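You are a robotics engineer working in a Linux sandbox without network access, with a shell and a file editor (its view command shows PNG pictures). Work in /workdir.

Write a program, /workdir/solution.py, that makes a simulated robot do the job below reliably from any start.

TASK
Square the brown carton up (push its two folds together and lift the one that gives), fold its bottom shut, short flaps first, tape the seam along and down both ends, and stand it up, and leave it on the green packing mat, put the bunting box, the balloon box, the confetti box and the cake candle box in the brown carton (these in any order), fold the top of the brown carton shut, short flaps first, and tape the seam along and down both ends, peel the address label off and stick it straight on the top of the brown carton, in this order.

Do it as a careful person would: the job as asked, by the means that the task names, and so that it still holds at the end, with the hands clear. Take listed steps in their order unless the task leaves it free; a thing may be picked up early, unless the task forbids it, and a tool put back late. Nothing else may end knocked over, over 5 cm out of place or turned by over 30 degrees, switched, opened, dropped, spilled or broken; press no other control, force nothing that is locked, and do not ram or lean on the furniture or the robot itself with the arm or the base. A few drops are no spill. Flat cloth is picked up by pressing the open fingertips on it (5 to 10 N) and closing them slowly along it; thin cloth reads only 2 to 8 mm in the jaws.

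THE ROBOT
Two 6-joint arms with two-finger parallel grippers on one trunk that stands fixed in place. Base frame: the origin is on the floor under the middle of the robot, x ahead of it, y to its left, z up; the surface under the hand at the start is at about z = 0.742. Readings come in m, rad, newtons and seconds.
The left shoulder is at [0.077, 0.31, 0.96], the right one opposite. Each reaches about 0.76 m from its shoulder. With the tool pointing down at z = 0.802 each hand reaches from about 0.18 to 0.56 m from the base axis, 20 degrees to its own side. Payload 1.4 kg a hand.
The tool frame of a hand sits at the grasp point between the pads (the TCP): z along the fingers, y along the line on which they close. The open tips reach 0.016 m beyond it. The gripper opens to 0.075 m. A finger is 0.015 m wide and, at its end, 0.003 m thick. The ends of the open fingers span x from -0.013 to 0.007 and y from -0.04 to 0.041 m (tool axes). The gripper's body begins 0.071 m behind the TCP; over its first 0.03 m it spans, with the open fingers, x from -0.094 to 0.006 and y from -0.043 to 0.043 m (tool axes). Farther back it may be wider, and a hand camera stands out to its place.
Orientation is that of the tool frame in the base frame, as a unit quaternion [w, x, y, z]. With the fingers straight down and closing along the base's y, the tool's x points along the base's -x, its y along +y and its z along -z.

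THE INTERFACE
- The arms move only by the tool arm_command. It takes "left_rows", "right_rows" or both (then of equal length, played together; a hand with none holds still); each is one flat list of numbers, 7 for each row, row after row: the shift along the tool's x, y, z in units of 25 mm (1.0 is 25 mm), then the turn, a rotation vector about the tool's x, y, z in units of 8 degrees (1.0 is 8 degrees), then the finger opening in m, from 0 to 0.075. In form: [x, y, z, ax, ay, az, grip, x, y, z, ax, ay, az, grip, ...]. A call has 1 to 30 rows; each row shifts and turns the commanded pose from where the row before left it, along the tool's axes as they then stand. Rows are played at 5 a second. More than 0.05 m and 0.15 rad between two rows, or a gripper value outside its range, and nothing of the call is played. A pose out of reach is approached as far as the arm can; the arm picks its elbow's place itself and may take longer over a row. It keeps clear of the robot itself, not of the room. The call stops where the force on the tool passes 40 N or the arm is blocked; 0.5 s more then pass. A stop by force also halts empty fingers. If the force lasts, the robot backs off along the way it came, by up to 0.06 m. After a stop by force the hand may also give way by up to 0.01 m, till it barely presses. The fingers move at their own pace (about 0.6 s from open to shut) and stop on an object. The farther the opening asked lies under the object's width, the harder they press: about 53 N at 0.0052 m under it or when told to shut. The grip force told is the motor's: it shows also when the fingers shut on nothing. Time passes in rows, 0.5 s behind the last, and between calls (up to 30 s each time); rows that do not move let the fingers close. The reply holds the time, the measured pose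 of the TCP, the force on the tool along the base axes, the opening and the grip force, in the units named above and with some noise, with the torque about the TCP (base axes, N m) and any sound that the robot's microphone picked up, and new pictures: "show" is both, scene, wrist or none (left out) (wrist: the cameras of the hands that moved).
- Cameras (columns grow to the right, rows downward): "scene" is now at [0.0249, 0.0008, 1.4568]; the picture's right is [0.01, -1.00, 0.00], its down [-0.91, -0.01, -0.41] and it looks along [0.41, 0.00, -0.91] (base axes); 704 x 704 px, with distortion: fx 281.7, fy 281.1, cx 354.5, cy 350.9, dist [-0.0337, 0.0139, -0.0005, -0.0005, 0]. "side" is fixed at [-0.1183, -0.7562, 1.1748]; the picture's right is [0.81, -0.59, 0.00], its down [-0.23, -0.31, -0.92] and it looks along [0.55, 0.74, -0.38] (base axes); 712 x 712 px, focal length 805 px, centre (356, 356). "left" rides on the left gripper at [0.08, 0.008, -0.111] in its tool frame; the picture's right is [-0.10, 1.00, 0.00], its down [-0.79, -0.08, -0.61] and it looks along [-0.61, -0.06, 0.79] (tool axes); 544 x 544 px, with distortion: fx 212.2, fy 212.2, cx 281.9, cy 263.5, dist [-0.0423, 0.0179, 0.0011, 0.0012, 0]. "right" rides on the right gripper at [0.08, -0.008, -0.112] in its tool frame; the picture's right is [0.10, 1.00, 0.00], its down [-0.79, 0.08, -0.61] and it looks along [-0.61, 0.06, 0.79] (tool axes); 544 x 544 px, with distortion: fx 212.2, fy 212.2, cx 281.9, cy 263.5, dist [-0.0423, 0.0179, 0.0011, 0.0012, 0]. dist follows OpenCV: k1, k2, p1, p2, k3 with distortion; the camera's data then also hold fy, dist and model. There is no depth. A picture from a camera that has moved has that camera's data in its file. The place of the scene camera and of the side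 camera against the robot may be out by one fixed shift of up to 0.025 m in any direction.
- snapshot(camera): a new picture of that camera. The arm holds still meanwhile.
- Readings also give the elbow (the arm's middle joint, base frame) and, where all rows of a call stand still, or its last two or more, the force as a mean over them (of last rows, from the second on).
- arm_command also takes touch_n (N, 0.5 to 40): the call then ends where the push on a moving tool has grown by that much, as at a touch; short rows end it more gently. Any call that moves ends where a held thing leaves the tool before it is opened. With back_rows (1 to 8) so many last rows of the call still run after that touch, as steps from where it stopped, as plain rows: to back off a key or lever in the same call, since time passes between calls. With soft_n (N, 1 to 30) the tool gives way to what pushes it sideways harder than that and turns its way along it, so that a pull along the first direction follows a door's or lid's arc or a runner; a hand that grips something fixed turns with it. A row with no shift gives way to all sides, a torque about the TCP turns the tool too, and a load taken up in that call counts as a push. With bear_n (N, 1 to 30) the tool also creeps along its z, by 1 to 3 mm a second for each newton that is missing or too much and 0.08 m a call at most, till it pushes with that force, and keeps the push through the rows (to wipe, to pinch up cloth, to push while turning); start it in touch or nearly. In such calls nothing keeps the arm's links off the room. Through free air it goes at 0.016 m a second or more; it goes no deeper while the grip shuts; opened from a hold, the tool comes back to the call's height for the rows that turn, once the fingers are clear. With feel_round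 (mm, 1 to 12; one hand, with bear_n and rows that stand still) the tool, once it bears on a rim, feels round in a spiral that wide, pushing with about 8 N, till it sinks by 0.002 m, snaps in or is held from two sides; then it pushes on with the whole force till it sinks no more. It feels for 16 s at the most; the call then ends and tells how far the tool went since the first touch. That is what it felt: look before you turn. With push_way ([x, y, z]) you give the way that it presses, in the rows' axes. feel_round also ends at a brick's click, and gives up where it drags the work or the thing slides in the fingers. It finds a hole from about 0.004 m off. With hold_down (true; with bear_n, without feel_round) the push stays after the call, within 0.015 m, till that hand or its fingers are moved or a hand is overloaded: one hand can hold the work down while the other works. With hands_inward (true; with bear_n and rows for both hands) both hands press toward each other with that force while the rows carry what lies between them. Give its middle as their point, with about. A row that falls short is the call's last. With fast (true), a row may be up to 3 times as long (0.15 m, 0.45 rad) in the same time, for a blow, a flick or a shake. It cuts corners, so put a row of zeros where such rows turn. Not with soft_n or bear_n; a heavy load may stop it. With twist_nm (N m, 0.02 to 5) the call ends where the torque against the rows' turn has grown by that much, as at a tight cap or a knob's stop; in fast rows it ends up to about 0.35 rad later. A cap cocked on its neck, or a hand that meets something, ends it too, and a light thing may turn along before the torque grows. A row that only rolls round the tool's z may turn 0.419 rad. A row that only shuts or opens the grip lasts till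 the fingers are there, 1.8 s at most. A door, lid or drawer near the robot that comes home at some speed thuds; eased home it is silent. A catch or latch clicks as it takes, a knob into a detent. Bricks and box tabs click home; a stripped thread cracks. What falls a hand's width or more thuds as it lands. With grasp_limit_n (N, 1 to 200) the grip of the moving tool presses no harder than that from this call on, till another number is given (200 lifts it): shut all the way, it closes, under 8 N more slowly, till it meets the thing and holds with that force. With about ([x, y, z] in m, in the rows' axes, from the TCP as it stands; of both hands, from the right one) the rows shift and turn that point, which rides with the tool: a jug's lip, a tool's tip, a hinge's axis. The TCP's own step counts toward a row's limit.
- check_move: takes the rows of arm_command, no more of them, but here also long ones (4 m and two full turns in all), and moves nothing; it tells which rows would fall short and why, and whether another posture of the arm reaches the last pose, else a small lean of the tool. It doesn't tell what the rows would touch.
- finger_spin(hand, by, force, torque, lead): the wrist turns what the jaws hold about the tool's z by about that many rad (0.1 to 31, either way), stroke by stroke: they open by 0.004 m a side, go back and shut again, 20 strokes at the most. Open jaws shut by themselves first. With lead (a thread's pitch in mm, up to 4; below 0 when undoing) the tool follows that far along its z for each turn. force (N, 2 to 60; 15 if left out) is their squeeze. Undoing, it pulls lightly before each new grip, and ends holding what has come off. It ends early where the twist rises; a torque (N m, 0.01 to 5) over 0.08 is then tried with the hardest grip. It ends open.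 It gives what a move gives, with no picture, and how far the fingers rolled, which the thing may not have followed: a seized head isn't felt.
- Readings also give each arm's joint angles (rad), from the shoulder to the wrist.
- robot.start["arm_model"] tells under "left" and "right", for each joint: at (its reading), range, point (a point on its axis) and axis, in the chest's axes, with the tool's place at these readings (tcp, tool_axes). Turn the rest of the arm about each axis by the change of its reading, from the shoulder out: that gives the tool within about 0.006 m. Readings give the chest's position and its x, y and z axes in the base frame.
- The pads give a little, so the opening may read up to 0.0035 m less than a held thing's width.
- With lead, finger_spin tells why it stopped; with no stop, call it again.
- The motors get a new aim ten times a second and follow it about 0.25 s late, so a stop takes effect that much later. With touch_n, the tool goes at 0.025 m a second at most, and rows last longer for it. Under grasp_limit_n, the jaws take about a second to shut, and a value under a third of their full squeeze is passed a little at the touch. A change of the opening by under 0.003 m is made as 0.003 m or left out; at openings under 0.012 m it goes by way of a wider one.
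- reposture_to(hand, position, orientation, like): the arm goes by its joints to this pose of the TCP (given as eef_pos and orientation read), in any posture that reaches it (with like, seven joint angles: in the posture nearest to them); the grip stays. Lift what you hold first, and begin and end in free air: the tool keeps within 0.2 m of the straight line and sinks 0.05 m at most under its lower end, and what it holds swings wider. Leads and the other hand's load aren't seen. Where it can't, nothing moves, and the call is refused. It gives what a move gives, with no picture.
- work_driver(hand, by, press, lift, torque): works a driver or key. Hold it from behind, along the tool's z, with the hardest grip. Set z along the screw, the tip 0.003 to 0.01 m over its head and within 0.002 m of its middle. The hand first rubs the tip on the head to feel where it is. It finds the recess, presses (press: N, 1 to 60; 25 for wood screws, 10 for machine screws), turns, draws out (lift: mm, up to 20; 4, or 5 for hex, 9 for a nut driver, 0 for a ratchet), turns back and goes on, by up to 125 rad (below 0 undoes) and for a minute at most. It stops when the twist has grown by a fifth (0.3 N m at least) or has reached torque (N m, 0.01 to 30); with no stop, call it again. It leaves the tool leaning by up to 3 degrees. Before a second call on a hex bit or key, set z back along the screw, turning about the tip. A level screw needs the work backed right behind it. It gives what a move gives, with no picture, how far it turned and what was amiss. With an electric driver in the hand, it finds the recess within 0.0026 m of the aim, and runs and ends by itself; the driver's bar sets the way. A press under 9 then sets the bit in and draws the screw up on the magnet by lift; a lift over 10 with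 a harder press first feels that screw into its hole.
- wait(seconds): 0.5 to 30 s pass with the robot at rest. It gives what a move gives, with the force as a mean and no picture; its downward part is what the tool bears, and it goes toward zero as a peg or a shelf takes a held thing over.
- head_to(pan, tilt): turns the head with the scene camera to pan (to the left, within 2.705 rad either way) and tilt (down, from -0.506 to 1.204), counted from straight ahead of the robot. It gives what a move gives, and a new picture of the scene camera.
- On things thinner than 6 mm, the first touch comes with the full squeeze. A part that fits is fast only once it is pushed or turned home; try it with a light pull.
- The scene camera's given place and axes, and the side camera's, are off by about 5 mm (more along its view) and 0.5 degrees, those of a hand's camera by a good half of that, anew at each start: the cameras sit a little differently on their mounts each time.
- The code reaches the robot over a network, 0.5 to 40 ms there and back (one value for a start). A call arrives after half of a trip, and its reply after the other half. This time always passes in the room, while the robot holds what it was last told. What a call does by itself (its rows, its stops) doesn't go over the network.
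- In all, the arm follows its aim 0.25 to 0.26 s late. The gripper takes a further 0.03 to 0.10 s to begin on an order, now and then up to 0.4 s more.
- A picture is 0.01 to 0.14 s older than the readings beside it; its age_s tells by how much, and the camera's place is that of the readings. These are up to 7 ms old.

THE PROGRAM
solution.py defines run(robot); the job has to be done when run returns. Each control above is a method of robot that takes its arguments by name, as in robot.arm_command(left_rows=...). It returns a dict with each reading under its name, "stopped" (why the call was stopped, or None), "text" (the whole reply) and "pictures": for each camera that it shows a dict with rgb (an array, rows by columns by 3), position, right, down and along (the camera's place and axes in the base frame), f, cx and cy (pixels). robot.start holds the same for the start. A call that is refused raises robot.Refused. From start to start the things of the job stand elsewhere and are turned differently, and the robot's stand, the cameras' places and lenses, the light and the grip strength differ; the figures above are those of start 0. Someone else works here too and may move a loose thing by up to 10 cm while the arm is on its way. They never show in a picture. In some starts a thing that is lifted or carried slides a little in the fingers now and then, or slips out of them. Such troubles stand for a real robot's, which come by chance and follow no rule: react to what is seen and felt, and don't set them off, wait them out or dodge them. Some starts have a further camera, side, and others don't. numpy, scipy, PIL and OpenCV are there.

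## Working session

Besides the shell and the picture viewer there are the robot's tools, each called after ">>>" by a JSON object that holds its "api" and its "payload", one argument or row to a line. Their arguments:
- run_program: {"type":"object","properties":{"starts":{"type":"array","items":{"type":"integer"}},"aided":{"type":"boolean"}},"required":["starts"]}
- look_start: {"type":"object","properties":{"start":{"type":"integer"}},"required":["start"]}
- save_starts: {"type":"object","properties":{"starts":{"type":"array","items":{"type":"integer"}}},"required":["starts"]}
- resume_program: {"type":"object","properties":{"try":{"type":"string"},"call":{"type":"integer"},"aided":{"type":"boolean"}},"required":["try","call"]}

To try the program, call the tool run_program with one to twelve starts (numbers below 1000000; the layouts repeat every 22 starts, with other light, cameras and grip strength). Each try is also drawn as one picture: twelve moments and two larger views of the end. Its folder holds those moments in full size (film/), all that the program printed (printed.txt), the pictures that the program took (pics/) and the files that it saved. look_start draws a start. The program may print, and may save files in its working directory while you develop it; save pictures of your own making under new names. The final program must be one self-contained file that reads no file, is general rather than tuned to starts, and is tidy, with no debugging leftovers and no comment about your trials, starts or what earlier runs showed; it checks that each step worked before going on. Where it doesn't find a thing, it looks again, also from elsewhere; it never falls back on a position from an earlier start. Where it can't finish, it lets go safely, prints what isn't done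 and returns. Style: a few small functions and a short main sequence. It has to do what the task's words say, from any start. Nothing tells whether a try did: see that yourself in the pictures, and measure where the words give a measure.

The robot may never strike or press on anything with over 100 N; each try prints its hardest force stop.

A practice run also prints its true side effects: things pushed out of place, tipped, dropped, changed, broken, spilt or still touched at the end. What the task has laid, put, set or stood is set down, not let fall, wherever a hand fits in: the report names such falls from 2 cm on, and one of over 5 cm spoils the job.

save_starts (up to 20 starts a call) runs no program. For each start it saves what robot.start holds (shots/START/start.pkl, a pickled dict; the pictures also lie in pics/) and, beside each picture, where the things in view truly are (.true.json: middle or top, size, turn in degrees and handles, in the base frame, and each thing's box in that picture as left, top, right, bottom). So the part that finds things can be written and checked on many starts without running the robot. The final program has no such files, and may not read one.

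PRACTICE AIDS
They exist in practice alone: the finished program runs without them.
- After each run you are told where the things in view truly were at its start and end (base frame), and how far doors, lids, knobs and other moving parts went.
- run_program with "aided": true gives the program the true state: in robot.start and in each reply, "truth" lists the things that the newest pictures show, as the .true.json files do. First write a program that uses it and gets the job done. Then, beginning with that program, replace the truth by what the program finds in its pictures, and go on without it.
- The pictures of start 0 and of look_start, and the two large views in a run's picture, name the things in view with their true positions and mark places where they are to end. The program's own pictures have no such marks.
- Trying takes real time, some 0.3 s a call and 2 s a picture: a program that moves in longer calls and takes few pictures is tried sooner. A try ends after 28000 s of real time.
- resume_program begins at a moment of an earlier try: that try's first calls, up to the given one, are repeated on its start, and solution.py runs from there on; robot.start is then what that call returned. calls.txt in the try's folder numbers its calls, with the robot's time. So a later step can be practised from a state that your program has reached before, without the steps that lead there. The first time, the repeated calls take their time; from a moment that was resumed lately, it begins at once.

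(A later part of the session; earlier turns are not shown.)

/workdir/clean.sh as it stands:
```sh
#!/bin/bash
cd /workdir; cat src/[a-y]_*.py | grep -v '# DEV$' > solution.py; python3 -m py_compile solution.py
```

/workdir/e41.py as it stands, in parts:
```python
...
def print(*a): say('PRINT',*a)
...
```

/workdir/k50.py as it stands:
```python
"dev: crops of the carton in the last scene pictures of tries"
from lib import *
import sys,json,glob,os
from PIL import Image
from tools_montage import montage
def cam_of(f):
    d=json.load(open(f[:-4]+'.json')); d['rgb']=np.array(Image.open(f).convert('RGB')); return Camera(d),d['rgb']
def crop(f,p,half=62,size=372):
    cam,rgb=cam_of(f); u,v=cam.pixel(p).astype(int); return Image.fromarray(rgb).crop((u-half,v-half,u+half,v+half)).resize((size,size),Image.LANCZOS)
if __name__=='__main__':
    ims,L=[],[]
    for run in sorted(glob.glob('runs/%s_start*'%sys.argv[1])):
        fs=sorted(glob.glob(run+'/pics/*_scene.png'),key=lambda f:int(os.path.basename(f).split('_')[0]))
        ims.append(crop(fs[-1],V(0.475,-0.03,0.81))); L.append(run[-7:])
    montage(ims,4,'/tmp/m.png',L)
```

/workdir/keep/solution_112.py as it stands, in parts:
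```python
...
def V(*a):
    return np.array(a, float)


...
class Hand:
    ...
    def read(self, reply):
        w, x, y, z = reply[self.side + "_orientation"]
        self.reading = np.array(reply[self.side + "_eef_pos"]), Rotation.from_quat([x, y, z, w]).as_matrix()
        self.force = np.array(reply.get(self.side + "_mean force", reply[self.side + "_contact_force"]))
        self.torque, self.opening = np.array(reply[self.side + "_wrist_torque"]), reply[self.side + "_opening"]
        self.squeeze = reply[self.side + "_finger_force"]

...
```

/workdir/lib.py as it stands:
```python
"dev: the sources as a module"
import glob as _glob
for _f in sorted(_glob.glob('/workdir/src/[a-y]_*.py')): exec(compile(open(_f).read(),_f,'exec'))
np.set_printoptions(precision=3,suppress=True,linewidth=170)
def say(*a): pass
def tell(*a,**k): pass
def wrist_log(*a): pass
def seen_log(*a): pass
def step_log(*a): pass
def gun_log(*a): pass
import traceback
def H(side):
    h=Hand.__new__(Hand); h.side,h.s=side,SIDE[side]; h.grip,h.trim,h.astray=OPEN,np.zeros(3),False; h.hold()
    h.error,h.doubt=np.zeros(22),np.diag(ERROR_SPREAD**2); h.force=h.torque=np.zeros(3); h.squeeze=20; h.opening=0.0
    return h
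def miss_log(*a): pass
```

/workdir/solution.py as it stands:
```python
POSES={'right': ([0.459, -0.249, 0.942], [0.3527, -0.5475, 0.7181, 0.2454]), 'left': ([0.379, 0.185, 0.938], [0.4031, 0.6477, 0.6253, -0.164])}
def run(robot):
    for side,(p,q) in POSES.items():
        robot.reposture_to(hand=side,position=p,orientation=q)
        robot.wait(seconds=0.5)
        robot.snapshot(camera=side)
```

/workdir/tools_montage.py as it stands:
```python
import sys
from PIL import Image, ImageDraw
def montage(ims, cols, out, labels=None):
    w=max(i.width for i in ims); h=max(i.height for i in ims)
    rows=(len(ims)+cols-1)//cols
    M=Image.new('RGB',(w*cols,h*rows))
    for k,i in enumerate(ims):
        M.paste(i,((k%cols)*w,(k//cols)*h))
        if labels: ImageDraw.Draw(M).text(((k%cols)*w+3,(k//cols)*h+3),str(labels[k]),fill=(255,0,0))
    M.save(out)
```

>>> {"api": "resume_program", "payload": {
  "try": "112_start89",
  "call": 580
}}

```text
start 89: the program ran to its end; ended at 1288 s after 6 calls; force stops 0; side effects: none; picture: runs/118_start89/film.png
truly, at the start (base frame, m): brown carton middle [0.467, 0.039, 0.744], turned -58.0 degrees; green packing mat top [0.485, 0.0, 0.742], turned -90.0 degrees; bunting box middle [0.349, 0.441, 0.755], turned -11.0 degrees; brown carton inside top [0.429, 0.015, 0.82], turned -58.0 degrees; balloon box middle [0.385, -0.303, 0.758], turned 75.0 degrees; confetti box middle [0.4, -0.411, 0.757], turned 112.0 degrees; cake candle box middle [0.435, 0.297, 0.751], turned -22.0 degrees; address label middle [0.622, 0.313, 0.816], turned -90.0 degrees; brown carton left bottom flap middle [0.379, 0.019, 0.75], turned to 0.0 degrees (shut 90.0, open 0.0); brown carton front bottom flap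 middle [0.392, -0.008, 0.744], turned to 0.0 degrees (shut 90.0, open 0.0); brown carton back bottom flap middle [0.471, -0.135, 0.753], turned to 0.0 degrees (shut 90.0, open 0.0); brown carton left wall middle [0.451, 0.064, 0.75], turned to 2.0 degrees (shut 90.0, open 0.0); brown carton right bottom flap middle [0.49, -0.159, 0.746], turned to -0.0 degrees (shut 90.0, open 0.0); brown carton back wall middle [0.546, -0.088, 0.753], turned to 178.0 degrees (shut 90.0, open 0.0); brown carton left top flap middle [0.523, 0.109, 0.75], turned to 0.0 degrees (shut 90.0, open 0.0); brown carton front top flap middle [0.542, 0.086, 0.744], turned to 0.0 degrees (shut 90.0, open 0.0)
truly, at the end (base frame, m): brown carton middle [0.545, -0.027, 0.794], turned -75.0 degrees; green packing mat top [0.485, 0.0, 0.742], turned -90.0 degrees; bunting box middle [0.458, -0.099, 0.764], turned -164.0 degrees; brown carton inside top [0.471, -0.046, 0.75], turned -75.0 degrees; balloon box middle [0.496, 0.015, 0.767], turned -168.0 degrees; confetti box middle [0.429, 0.004, 0.767], turned -167.0 degrees; address label middle [0.443, -0.056, 0.847], turned -166.0 degrees; brown carton right top flap middle [0.487, -0.117, 0.841], turned to 90.0 degrees (shut 90.0, open 0.0); brown carton right wall middle [0.498, -0.153, 0.794], turned to 87.4 degrees (shut 90.0, open 0.0); brown carton left wall middle [0.444, 0.054, 0.794], turned to 87.4 degrees (shut 90.0, open 0.0); brown carton left top flap middle [0.456, 0.017, 0.841], turned to 90.0 degrees (shut 90.0, open 0.0); brown carton back top flap middle [0.435, -0.063, 0.845], turned to 90.3 degrees (shut 90.0, open 0.0); brown carton right bottom flap middle [0.487, -0.117, 0.747], turned to 89.7 degrees (shut 90.0, open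 0.0); brown carton back wall middle [0.398, -0.072, 0.794], turned to 92.6 degrees (shut 90.0, open 0.0); brown carton front top flap middle [0.508, -0.037, 0.845], turned to 90.2 degrees (shut 90.0, open 0.0); brown carton left bottom flap middle [0.456, 0.017, 0.747], turned to 89.7 degrees (shut 90.0, open 0.0)
truly, parts that move: brown carton left bottom flap turns from 90 (shut) to 0 (open) degrees: 0 at the start, 0 to 133.6 on the way, 89.7 at the end; brown carton front bottom flap turns from 90 (shut) to 0 (open) degrees: 0 at the start, -1.5 to 90.3 on the way, 90 at the end; brown carton back bottom flap turns from 90 (shut) to 0 (open) degrees: 0 at the start, -65.4 to 90.3 on the way, 90 at the end; brown carton left wall turns from 90 (shut) to 0 (open) degrees: 2 at the start, 2 to 135 on the way, 87.4 at the end; brown carton right bottom flap turns from 90 (shut) to 0 (open) degrees: -0 at the start, -0 to 126.9 on the way, 89.7 at the end; brown carton back wall turns from 90 (shut) to 0 (open) degrees: 178 at the start, 45 to 178 on the way, 92.6 at the end; brown carton left top flap turns from 90 (shut) to 0 (open) degrees: 0 at the start, -0.2 to 128.4 on the way, 90 at the end; brown carton front top flap turns from 90 (shut) to 0 (open) degrees: 0 at the start, -38.7 to 90.3 on the way, 90.2 at the end
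```

>>> {"api": "resume_program", "payload": {
  "try": "112_start88",
  "call": 516
}}

```text
start 88: the program ran to its end; ended at 1201 s after 6 calls; force stops 0; side effects: none; picture: runs/119_start88/film.png
truly, at the start (base frame, m): brown carton middle [0.422, -0.05, 0.744], turned -65.0 degrees; green packing mat top [0.435, -0.05, 0.742], turned -90.0 degrees; bunting box middle [0.388, 0.4, 0.755], turned 133.0 degrees; brown carton inside top [0.382, -0.069, 0.82], turned -65.0 degrees; balloon box middle [0.3, -0.303, 0.759], turned 137.0 degrees; confetti box middle [0.323, -0.421, 0.757], turned 43.0 degrees; cake candle box middle [0.39, 0.204, 0.751], turned -85.0 degrees; address label middle [0.647, 0.21, 0.816], turned -52.0 degrees; brown carton left bottom flap middle [0.333, -0.059, 0.75], turned to 0.0 degrees (shut 90.0, open 0.0); brown carton front bottom flap middle [0.342, -0.087, 0.744], turned to 0.0 degrees (shut 90.0, open 0.0); brown carton back bottom flap middle [0.405, -0.223, 0.753], turned to 0.0 degrees (shut 90.0, open 0.0); brown carton left wall middle [0.41, -0.023, 0.75], turned to 2.0 degrees (shut 90.0, open 0.0); brown carton right bottom flap middle [0.421, -0.249, 0.746], turned to -0.0 degrees (shut 90.0, open 0.0); brown carton back wall middle [0.486, -0.186, 0.753], turned to 178.0 degrees (shut 90.0, open 0.0); brown carton right wall middle [0.498, -0.213, 0.746], turned to 2.0 degrees (shut 90.0, open 0.0); brown carton left top flap middle [0.487, 0.013, 0.75], turned to 0.0 degrees (shut 90.0, open 0.0)
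truly, at the end (base frame, m): brown carton middle [0.544, -0.029, 0.794], turned -75.0 degrees; green packing mat top [0.435, -0.05, 0.742], turned -90.0 degrees; bunting box middle [0.455, -0.099, 0.764], turned 15.0 degrees; brown carton inside top [0.47, -0.049, 0.75], turned -75.0 degrees; balloon box middle [0.495, 0.011, 0.767], turned -166.0 degrees; confetti box middle [0.429, -0.004, 0.767], turned -166.0 degrees; address label middle [0.437, -0.062, 0.847], turned -165.0 degrees; brown carton right top flap middle [0.487, -0.119, 0.841], turned to 90.0 degrees (shut 90.0, open 0.0); brown carton right wall middle [0.498, -0.156, 0.794], turned to 87.4 degrees (shut 90.0, open 0.0); brown carton left wall middle [0.443, 0.051, 0.794], turned to 87.4 degrees (shut 90.0, open 0.0); brown carton left top flap middle [0.454, 0.014, 0.841], turned to 90.0 degrees (shut 90.0, open 0.0); brown carton back top flap middle [0.434, -0.065, 0.845], turned to 90.3 degrees (shut 90.0, open 0.0); brown carton right bottom flap middle [0.487, -0.119, 0.747], turned to 89.7 degrees (shut 90.0, open 0.0); brown carton front top flap middle [0.507, -0.039, 0.845], turned to 90.2 degrees (shut 90.0, open 0.0); brown carton back wall middle [0.397, -0.075, 0.794], turned to 92.6 degrees (shut 90.0, open 0.0); brown carton left bottom flap middle [0.454, 0.014, 0.747], turned to 89.7 degrees (shut 90.0, open 0.0)
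truly, parts that move: brown carton left bottom flap turns from 90 (shut) to 0 (open) degrees: 0 at the start, 0 to 134.3 on the way, 89.7 at the end; brown carton front bottom flap turns from 90 (shut) to 0 (open) degrees: 0 at the start, -1.5 to 90.3 on the way, 90 at the end; brown carton back bottom flap turns from 90 (shut) to 0 (open) degrees: 0 at the start, -68.9 to 90.3 on the way, 90 at the end; brown carton left wall turns from 90 (shut) to 0 (open) degrees: 2 at the start, 2 to 87.5 on the way, 87.4 at the end; brown carton right bottom flap turns from 90 (shut) to 0 (open) degrees: -0 at the start, -0 to 127.4 on the way, 89.7 at the end; brown carton back wall turns from 90 (shut) to 0 (open) degrees: 178 at the start, 45 to 178 on the way, 92.6 at the end; brown carton right wall turns from 90 (shut) to 0 (open) degrees: 2 at the start, 2 to 135 on the way, 87.4 at the end; brown carton left top flap turns from 90 (shut) to 0 (open) degrees: 0 at the start, -0.1 to 132.5 on the way, 90 at the end
```

>>> {"api": "resume_program", "payload": {
  "try": "112_start87",
  "call": 527
}}

```text
start 87: the program ran to its end; ended at 1216 s after 6 calls; force stops 0; side effects: none; picture: runs/120_start87/film.png
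truly, at the start (base frame, m): brown carton middle [0.435, 0.126, 0.744], turned -69.0 degrees; green packing mat top [0.485, 0.05, 0.742], turned -90.0 degrees; bunting box middle [0.424, 0.372, 0.755], turned -150.0 degrees; brown carton inside top [0.393, 0.11, 0.82], turned -69.0 degrees; balloon box middle [0.39, -0.248, 0.758], turned 7.0 degrees; confetti box middle [0.38, -0.388, 0.757], turned 83.0 degrees; cake candle box middle [0.528, 0.408, 0.751], turned -172.0 degrees; address label middle [0.631, 0.358, 0.816], turned -123.0 degrees; brown carton back bottom flap middle [0.407, -0.046, 0.753], turned to 0.0 degrees (shut 90.0, open 0.0); brown carton front bottom flap middle [0.352, 0.094, 0.744], turned to 0.0 degrees (shut 90.0, open 0.0); brown carton left bottom flap middle [0.345, 0.123, 0.75], turned to 0.0 degrees (shut 90.0, open 0.0); brown carton left wall middle [0.424, 0.154, 0.75], turned to 2.0 degrees (shut 90.0, open 0.0); brown carton back wall middle [0.49, -0.013, 0.753], turned to 178.0 degrees (shut 90.0, open 0.0); brown carton left top flap middle [0.503, 0.186, 0.75], turned to 0.0 degrees (shut 90.0, open 0.0); brown carton front top flap middle [0.517, 0.159, 0.744], turned to 0.0 degrees (shut 90.0, open 0.0); brown carton back top flap middle [0.572, 0.019, 0.753], turned to 0.0 degrees (shut 90.0, open 0.0)
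truly, at the end (base frame, m): brown carton middle [0.544, -0.023, 0.794], turned -76.0 degrees; green packing mat top [0.485, 0.05, 0.742], turned -90.0 degrees; bunting box middle [0.456, -0.093, 0.764], turned -165.0 degrees; brown carton inside top [0.469, -0.041, 0.75], turned -76.0 degrees; balloon box middle [0.497, 0.017, 0.767], turned -167.0 degrees; confetti box middle [0.43, 0.01, 0.767], turned -166.0 degrees; cake candle box middle [0.526, -0.083, 0.76], turned -163.0 degrees; address label middle [0.436, -0.05, 0.847], turned -164.0 degrees; brown carton right top flap middle [0.485, -0.111, 0.841], turned to 89.9 degrees (shut 90.0, open 0.0); brown carton right wall middle [0.495, -0.148, 0.794], turned to 87.4 degrees (shut 90.0, open 0.0); brown carton left wall middle [0.444, 0.06, 0.794], turned to 87.4 degrees (shut 90.0, open 0.0); brown carton left top flap middle [0.455, 0.023, 0.841], turned to 89.9 degrees (shut 90.0, open 0.0); brown carton back top flap middle [0.433, -0.056, 0.845], turned to 90.2 degrees (shut 90.0, open 0.0); red tape gun middle [0.593, -0.291, 0.769], turned 19.0 degrees; brown carton front top flap middle [0.507, -0.032, 0.845], turned to 90.2 degrees (shut 90.0, open 0.0); brown carton back wall middle [0.396, -0.065, 0.794], turned to 92.6 degrees (shut 90.0, open 0.0)
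truly, parts that move: brown carton back bottom flap turns from 90 (shut) to 0 (open) degrees: 0 at the start, -68.5 to 90.3 on the way, 90 at the end; brown carton front bottom flap turns from 90 (shut) to 0 (open) degrees: 0 at the start, -1.3 to 90.3 on the way, 90 at the end; brown carton left bottom flap turns from 90 (shut) to 0 (open) degrees: 0 at the start, 0 to 132.2 on the way, 89.7 at the end; brown carton left wall turns from 90 (shut) to 0 (open) degrees: 2 at the start, 2 to 135 on the way, 87.4 at the end; brown carton back wall turns from 90 (shut) to 0 (open) degrees: 178 at the start, 45 to 178 on the way, 92.6 at the end; brown carton left top flap turns from 90 (shut) to 0 (open) degrees: 0 at the start, -0.1 to 133.2 on the way, 89.9 at the end; brown carton front top flap turns from 90 (shut) to 0 (open) degrees: 0 at the start, -36.9 to 90.3 on the way, 90.2 at the end; brown carton back top flap turns from 90 (shut) to 0 (open) degrees: 0 at the start, -32.3 to 90.3 on the way, 90.2 at the end
```

>>> {"api": "resume_program", "payload": {
  "try": "112_start86",
  "call": 508
}}

```text
start 86: the program ran to its end; ended at 1157 s after 6 calls; force stops 0; side effects: none; picture: runs/121_start86/film.png
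truly, at the start (base frame, m): brown carton middle [0.5, 0.034, 0.744], turned -100.0 degrees; green packing mat top [0.485, 0.0, 0.742], turned -90.0 degrees; bunting box middle [0.458, 0.395, 0.755], turned 149.0 degrees; brown carton inside top [0.456, 0.042, 0.82], turned -100.0 degrees; balloon box middle [0.328, -0.268, 0.758], turned 11.0 degrees; confetti box middle [0.378, -0.389, 0.757], turned -134.0 degrees; cake candle box middle [0.347, 0.3, 0.751], turned -82.0 degrees; address label middle [0.576, 0.301, 0.816], turned -88.0 degrees; brown carton back bottom flap middle [0.385, -0.098, 0.753], turned to 0.0 degrees (shut 90.0, open 0.0); brown carton back wall middle [0.473, -0.114, 0.753], turned to 178.0 degrees (shut 90.0, open 0.0); brown carton front bottom flap middle [0.412, 0.05, 0.744], turned to 0.0 degrees (shut 90.0, open 0.0); brown carton left bottom flap middle [0.422, 0.079, 0.75], turned to 0.0 degrees (shut 90.0, open 0.0); brown carton back top flap middle [0.56, -0.13, 0.753], turned to 0.0 degrees (shut 90.0, open 0.0); brown carton left wall middle [0.505, 0.063, 0.75], turned to 2.0 degrees (shut 90.0, open 0.0); brown carton front top flap middle [0.587, 0.018, 0.744], turned to 0.0 degrees (shut 90.0, open 0.0); brown carton left top flap middle [0.589, 0.048, 0.75], turned to 0.0 degrees (shut 90.0, open 0.0)
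truly, at the end (base frame, m): brown carton middle [0.544, -0.028, 0.794], turned -74.0 degrees; green packing mat top [0.485, 0.0, 0.742], turned -90.0 degrees; bunting box middle [0.457, -0.104, 0.764], turned 18.0 degrees; brown carton inside top [0.47, -0.049, 0.75], turned -74.0 degrees; balloon box middle [0.495, 0.013, 0.767], turned -164.0 degrees; confetti box middle [0.431, -0.009, 0.767], turned 16.0 degrees; cake candle box middle [0.523, -0.094, 0.76], turned -162.0 degrees; address label middle [0.436, -0.065, 0.847], turned -167.0 degrees; brown carton right top flap middle [0.488, -0.119, 0.841], turned to 90.0 degrees (shut 90.0, open 0.0); brown carton right wall middle [0.5, -0.155, 0.794], turned to 87.4 degrees (shut 90.0, open 0.0); brown carton left wall middle [0.442, 0.051, 0.794], turned to 87.4 degrees (shut 90.0, open 0.0); brown carton back top flap middle [0.435, -0.066, 0.845], turned to 90.3 degrees (shut 90.0, open 0.0); brown carton left top flap middle [0.454, 0.014, 0.841], turned to 90.0 degrees (shut 90.0, open 0.0); brown carton back wall middle [0.398, -0.076, 0.794], turned to 92.6 degrees (shut 90.0, open 0.0); brown carton front top flap middle [0.507, -0.039, 0.845], turned to 90.2 degrees (shut 90.0, open 0.0); brown carton left bottom flap middle [0.454, 0.014, 0.747], turned to 89.7 degrees (shut 90.0, open 0.0)
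truly, parts that move: brown carton back bottom flap turns from 90 (shut) to 0 (open) degrees: 0 at the start, -73.3 to 90.3 on the way, 90 at the end; brown carton back wall turns from 90 (shut) to 0 (open) degrees: 178 at the start, 45 to 178 on the way, 92.6 at the end; brown carton front bottom flap turns from 90 (shut) to 0 (open) degrees: 0 at the start, 0 to 90.3 on the way, 90 at the end; brown carton left bottom flap turns from 90 (shut) to 0 (open) degrees: 0 at the start, 0 to 130.4 on the way, 89.7 at the end; brown carton back top flap turns from 90 (shut) to 0 (open) degrees: 0 at the start, -32.4 to 90.4 on the way, 90.3 at the end; brown carton left wall turns from 90 (shut) to 0 (open) degrees: 2 at the start, 2 to 135 on the way, 87.4 at the end; brown carton front top flap turns from 90 (shut) to 0 (open) degrees: 0 at the start, -39.9 to 90.3 on the way, 90.2 at the end; brown carton left top flap turns from 90 (shut) to 0 (open) degrees: 0 at the start, 0 to 130.1 on the way, 90 at the end
```

>>> {"api": "resume_program", "payload": {
  "try": "112_start85",
  "call": 560
}}

```text
start 85: the program ran to its end; ended at 1322 s after 6 calls; force stops 0; side effects: none; picture: runs/122_start85/film.png
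truly, at the start (base frame, m): brown carton middle [0.428, -0.014, 0.744], turned -46.0 degrees; green packing mat top [0.435, -0.05, 0.742], turned -90.0 degrees; bunting box middle [0.416, 0.255, 0.755], turned 160.0 degrees; brown carton inside top [0.396, -0.045, 0.82], turned -46.0 degrees; balloon box middle [0.318, -0.299, 0.759], turned 32.0 degrees; confetti box middle [0.347, -0.484, 0.757], turned 10.0 degrees; cake candle box middle [0.31, 0.316, 0.751], turned -127.0 degrees; address label middle [0.581, 0.296, 0.816], turned -109.0 degrees; brown carton back bottom flap middle [0.467, -0.184, 0.753], turned to 0.0 degrees (shut 90.0, open 0.0); brown carton front bottom flap middle [0.364, -0.076, 0.744], turned to 0.0 degrees (shut 90.0, open 0.0); brown carton left wall middle [0.407, 0.008, 0.75], turned to 2.0 degrees (shut 90.0, open 0.0); brown carton left bottom flap middle [0.346, -0.051, 0.75], turned to 0.0 degrees (shut 90.0, open 0.0); brown carton left top flap middle [0.469, 0.066, 0.75], turned to 0.0 degrees (shut 90.0, open 0.0); brown carton back wall middle [0.532, -0.123, 0.753], turned to 178.0 degrees (shut 90.0, open 0.0); brown carton front top flap middle [0.492, 0.047, 0.744], turned to 0.0 degrees (shut 90.0, open 0.0); brown carton back top flap middle [0.596, -0.061, 0.753], turned to 0.0 degrees (shut 90.0, open 0.0)
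truly, at the end (base frame, m): brown carton middle [0.556, -0.034, 0.794], turned -77.0 degrees; green packing mat top [0.435, -0.05, 0.742], turned -90.0 degrees; bunting box middle [0.467, -0.107, 0.764], turned -164.0 degrees; brown carton inside top [0.481, -0.051, 0.75], turned -77.0 degrees; balloon box middle [0.51, 0.006, 0.767], turned -168.0 degrees; confetti box middle [0.441, -0.002, 0.767], turned -167.0 degrees; cake candle box middle [0.534, -0.093, 0.76], turned -162.0 degrees; address label middle [0.45, -0.061, 0.847], turned -167.0 degrees; brown carton right top flap middle [0.496, -0.122, 0.841], turned to 90.0 degrees (shut 90.0, open 0.0); brown carton right wall middle [0.506, -0.159, 0.794], turned to 87.4 degrees (shut 90.0, open 0.0); brown carton back top flap middle [0.445, -0.067, 0.845], turned to 90.3 degrees (shut 90.0, open 0.0); brown carton left wall middle [0.457, 0.049, 0.794], turned to 87.4 degrees (shut 90.0, open 0.0); brown carton left top flap middle [0.467, 0.013, 0.841], turned to 90.0 degrees (shut 90.0, open 0.0); brown carton back wall middle [0.408, -0.075, 0.794], turned to 92.6 degrees (shut 90.0, open 0.0); brown carton front top flap middle [0.518, -0.043, 0.845], turned to 90.2 degrees (shut 90.0, open 0.0); brown carton back bottom flap middle [0.445, -0.067, 0.744], turned to 90.0 degrees (shut 90.0, open 0.0)
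truly, parts that move: brown carton back bottom flap turns from 90 (shut) to 0 (open) degrees: 0 at the start, -68.2 to 90.3 on the way, 90 at the end; brown carton front bottom flap turns from 90 (shut) to 0 (open) degrees: 0 at the start, -1.5 to 90.3 on the way, 90 at the end; brown carton left wall turns from 90 (shut) to 0 (open) degrees: 2 at the start, 2 to 135 on the way, 87.4 at the end; brown carton left bottom flap turns from 90 (shut) to 0 (open) degrees: 0 at the start, 0 to 129.9 on the way, 89.7 at the end; brown carton left top flap turns from 90 (shut) to 0 (open) degrees: 0 at the start, 0 to 132 on the way, 90 at the end; brown carton back wall turns from 90 (shut) to 0 (open) degrees: 178 at the start, 45 to 178 on the way, 92.6 at the end; brown carton front top flap turns from 90 (shut) to 0 (open) degrees: 0 at the start, -39.5 to 90.3 on the way, 90.2 at the end; brown carton back top flap turns from 90 (shut) to 0 (open) degrees: 0 at the start, -32.4 to 90.4 on the way, 90.3 at the end
```

```bash
cd /workdir && ./clean.sh; cmp solution.py keep/solution_112.py && echo restored; ls -d runs/1[12][0-9]_* | tail -12
```

```text
restored
runs/112_start93
runs/112_start94
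runs/113_start94
runs/114_start93
runs/115_start92
runs/116_start91
runs/117_start90
runs/118_start89
runs/119_start88
runs/120_start87
runs/121_start86
runs/122_start85
```

```bash
cd /workdir; cmp solution.py keep/solution_112.py && echo "solution.py is the batch-112 program"; python3 - <<'E'
from k50 import *
ims,L=[],[]
for run in sorted(glob.glob('runs/11[3-9]_start*')+glob.glob('runs/12[0-2]_start*'),key=lambda r:r[-2:]):
    for side,p in (('right',V(0.497,-0.145,0.8)),('left',V(0.445,0.06,0.8))):
        fs=sorted(glob.glob(run+'/pics/*_%s.png'%side))
        if not fs: print('no picture',run,side); continue
        ims.append(crop(fs[-1],p,100,300).rotate(180)); L.append(run[-7:]+' '+side)
montage(ims,5,'/tmp/m.png',L)
E
```

```text
solution.py is the batch-112 program
```

View /tmp/m.png

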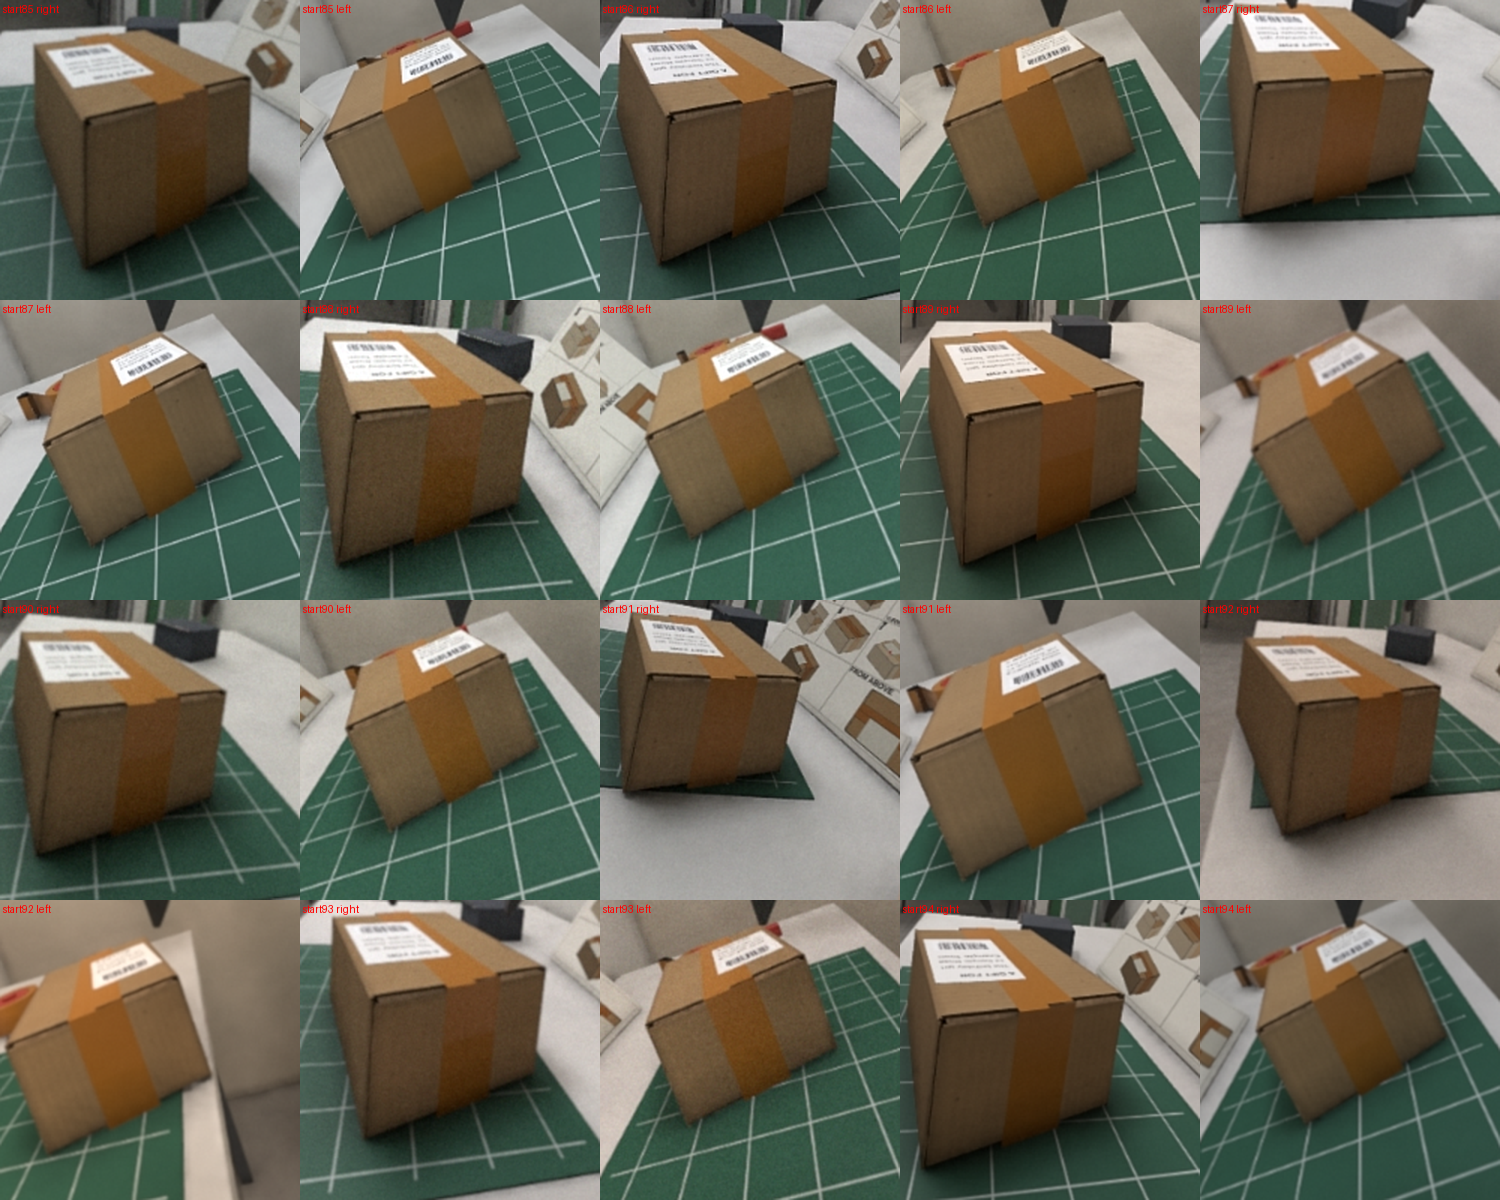

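```bash
cd /workdir && cmp solution.py keep/solution_112.py && echo identical && python3 -c "import ast;ast.parse(open('solution.py').read());print('parses')" && wc -l solution.py && grep -nE "open\(|truth|pickle|imwrite|imread|\.save\(|np\.load" solution.py | head
```

```text
identical
parses
2360 solution.py
302:    """One arm: its last commanded pose, and what is known of how its readings differ from the truth."""
```

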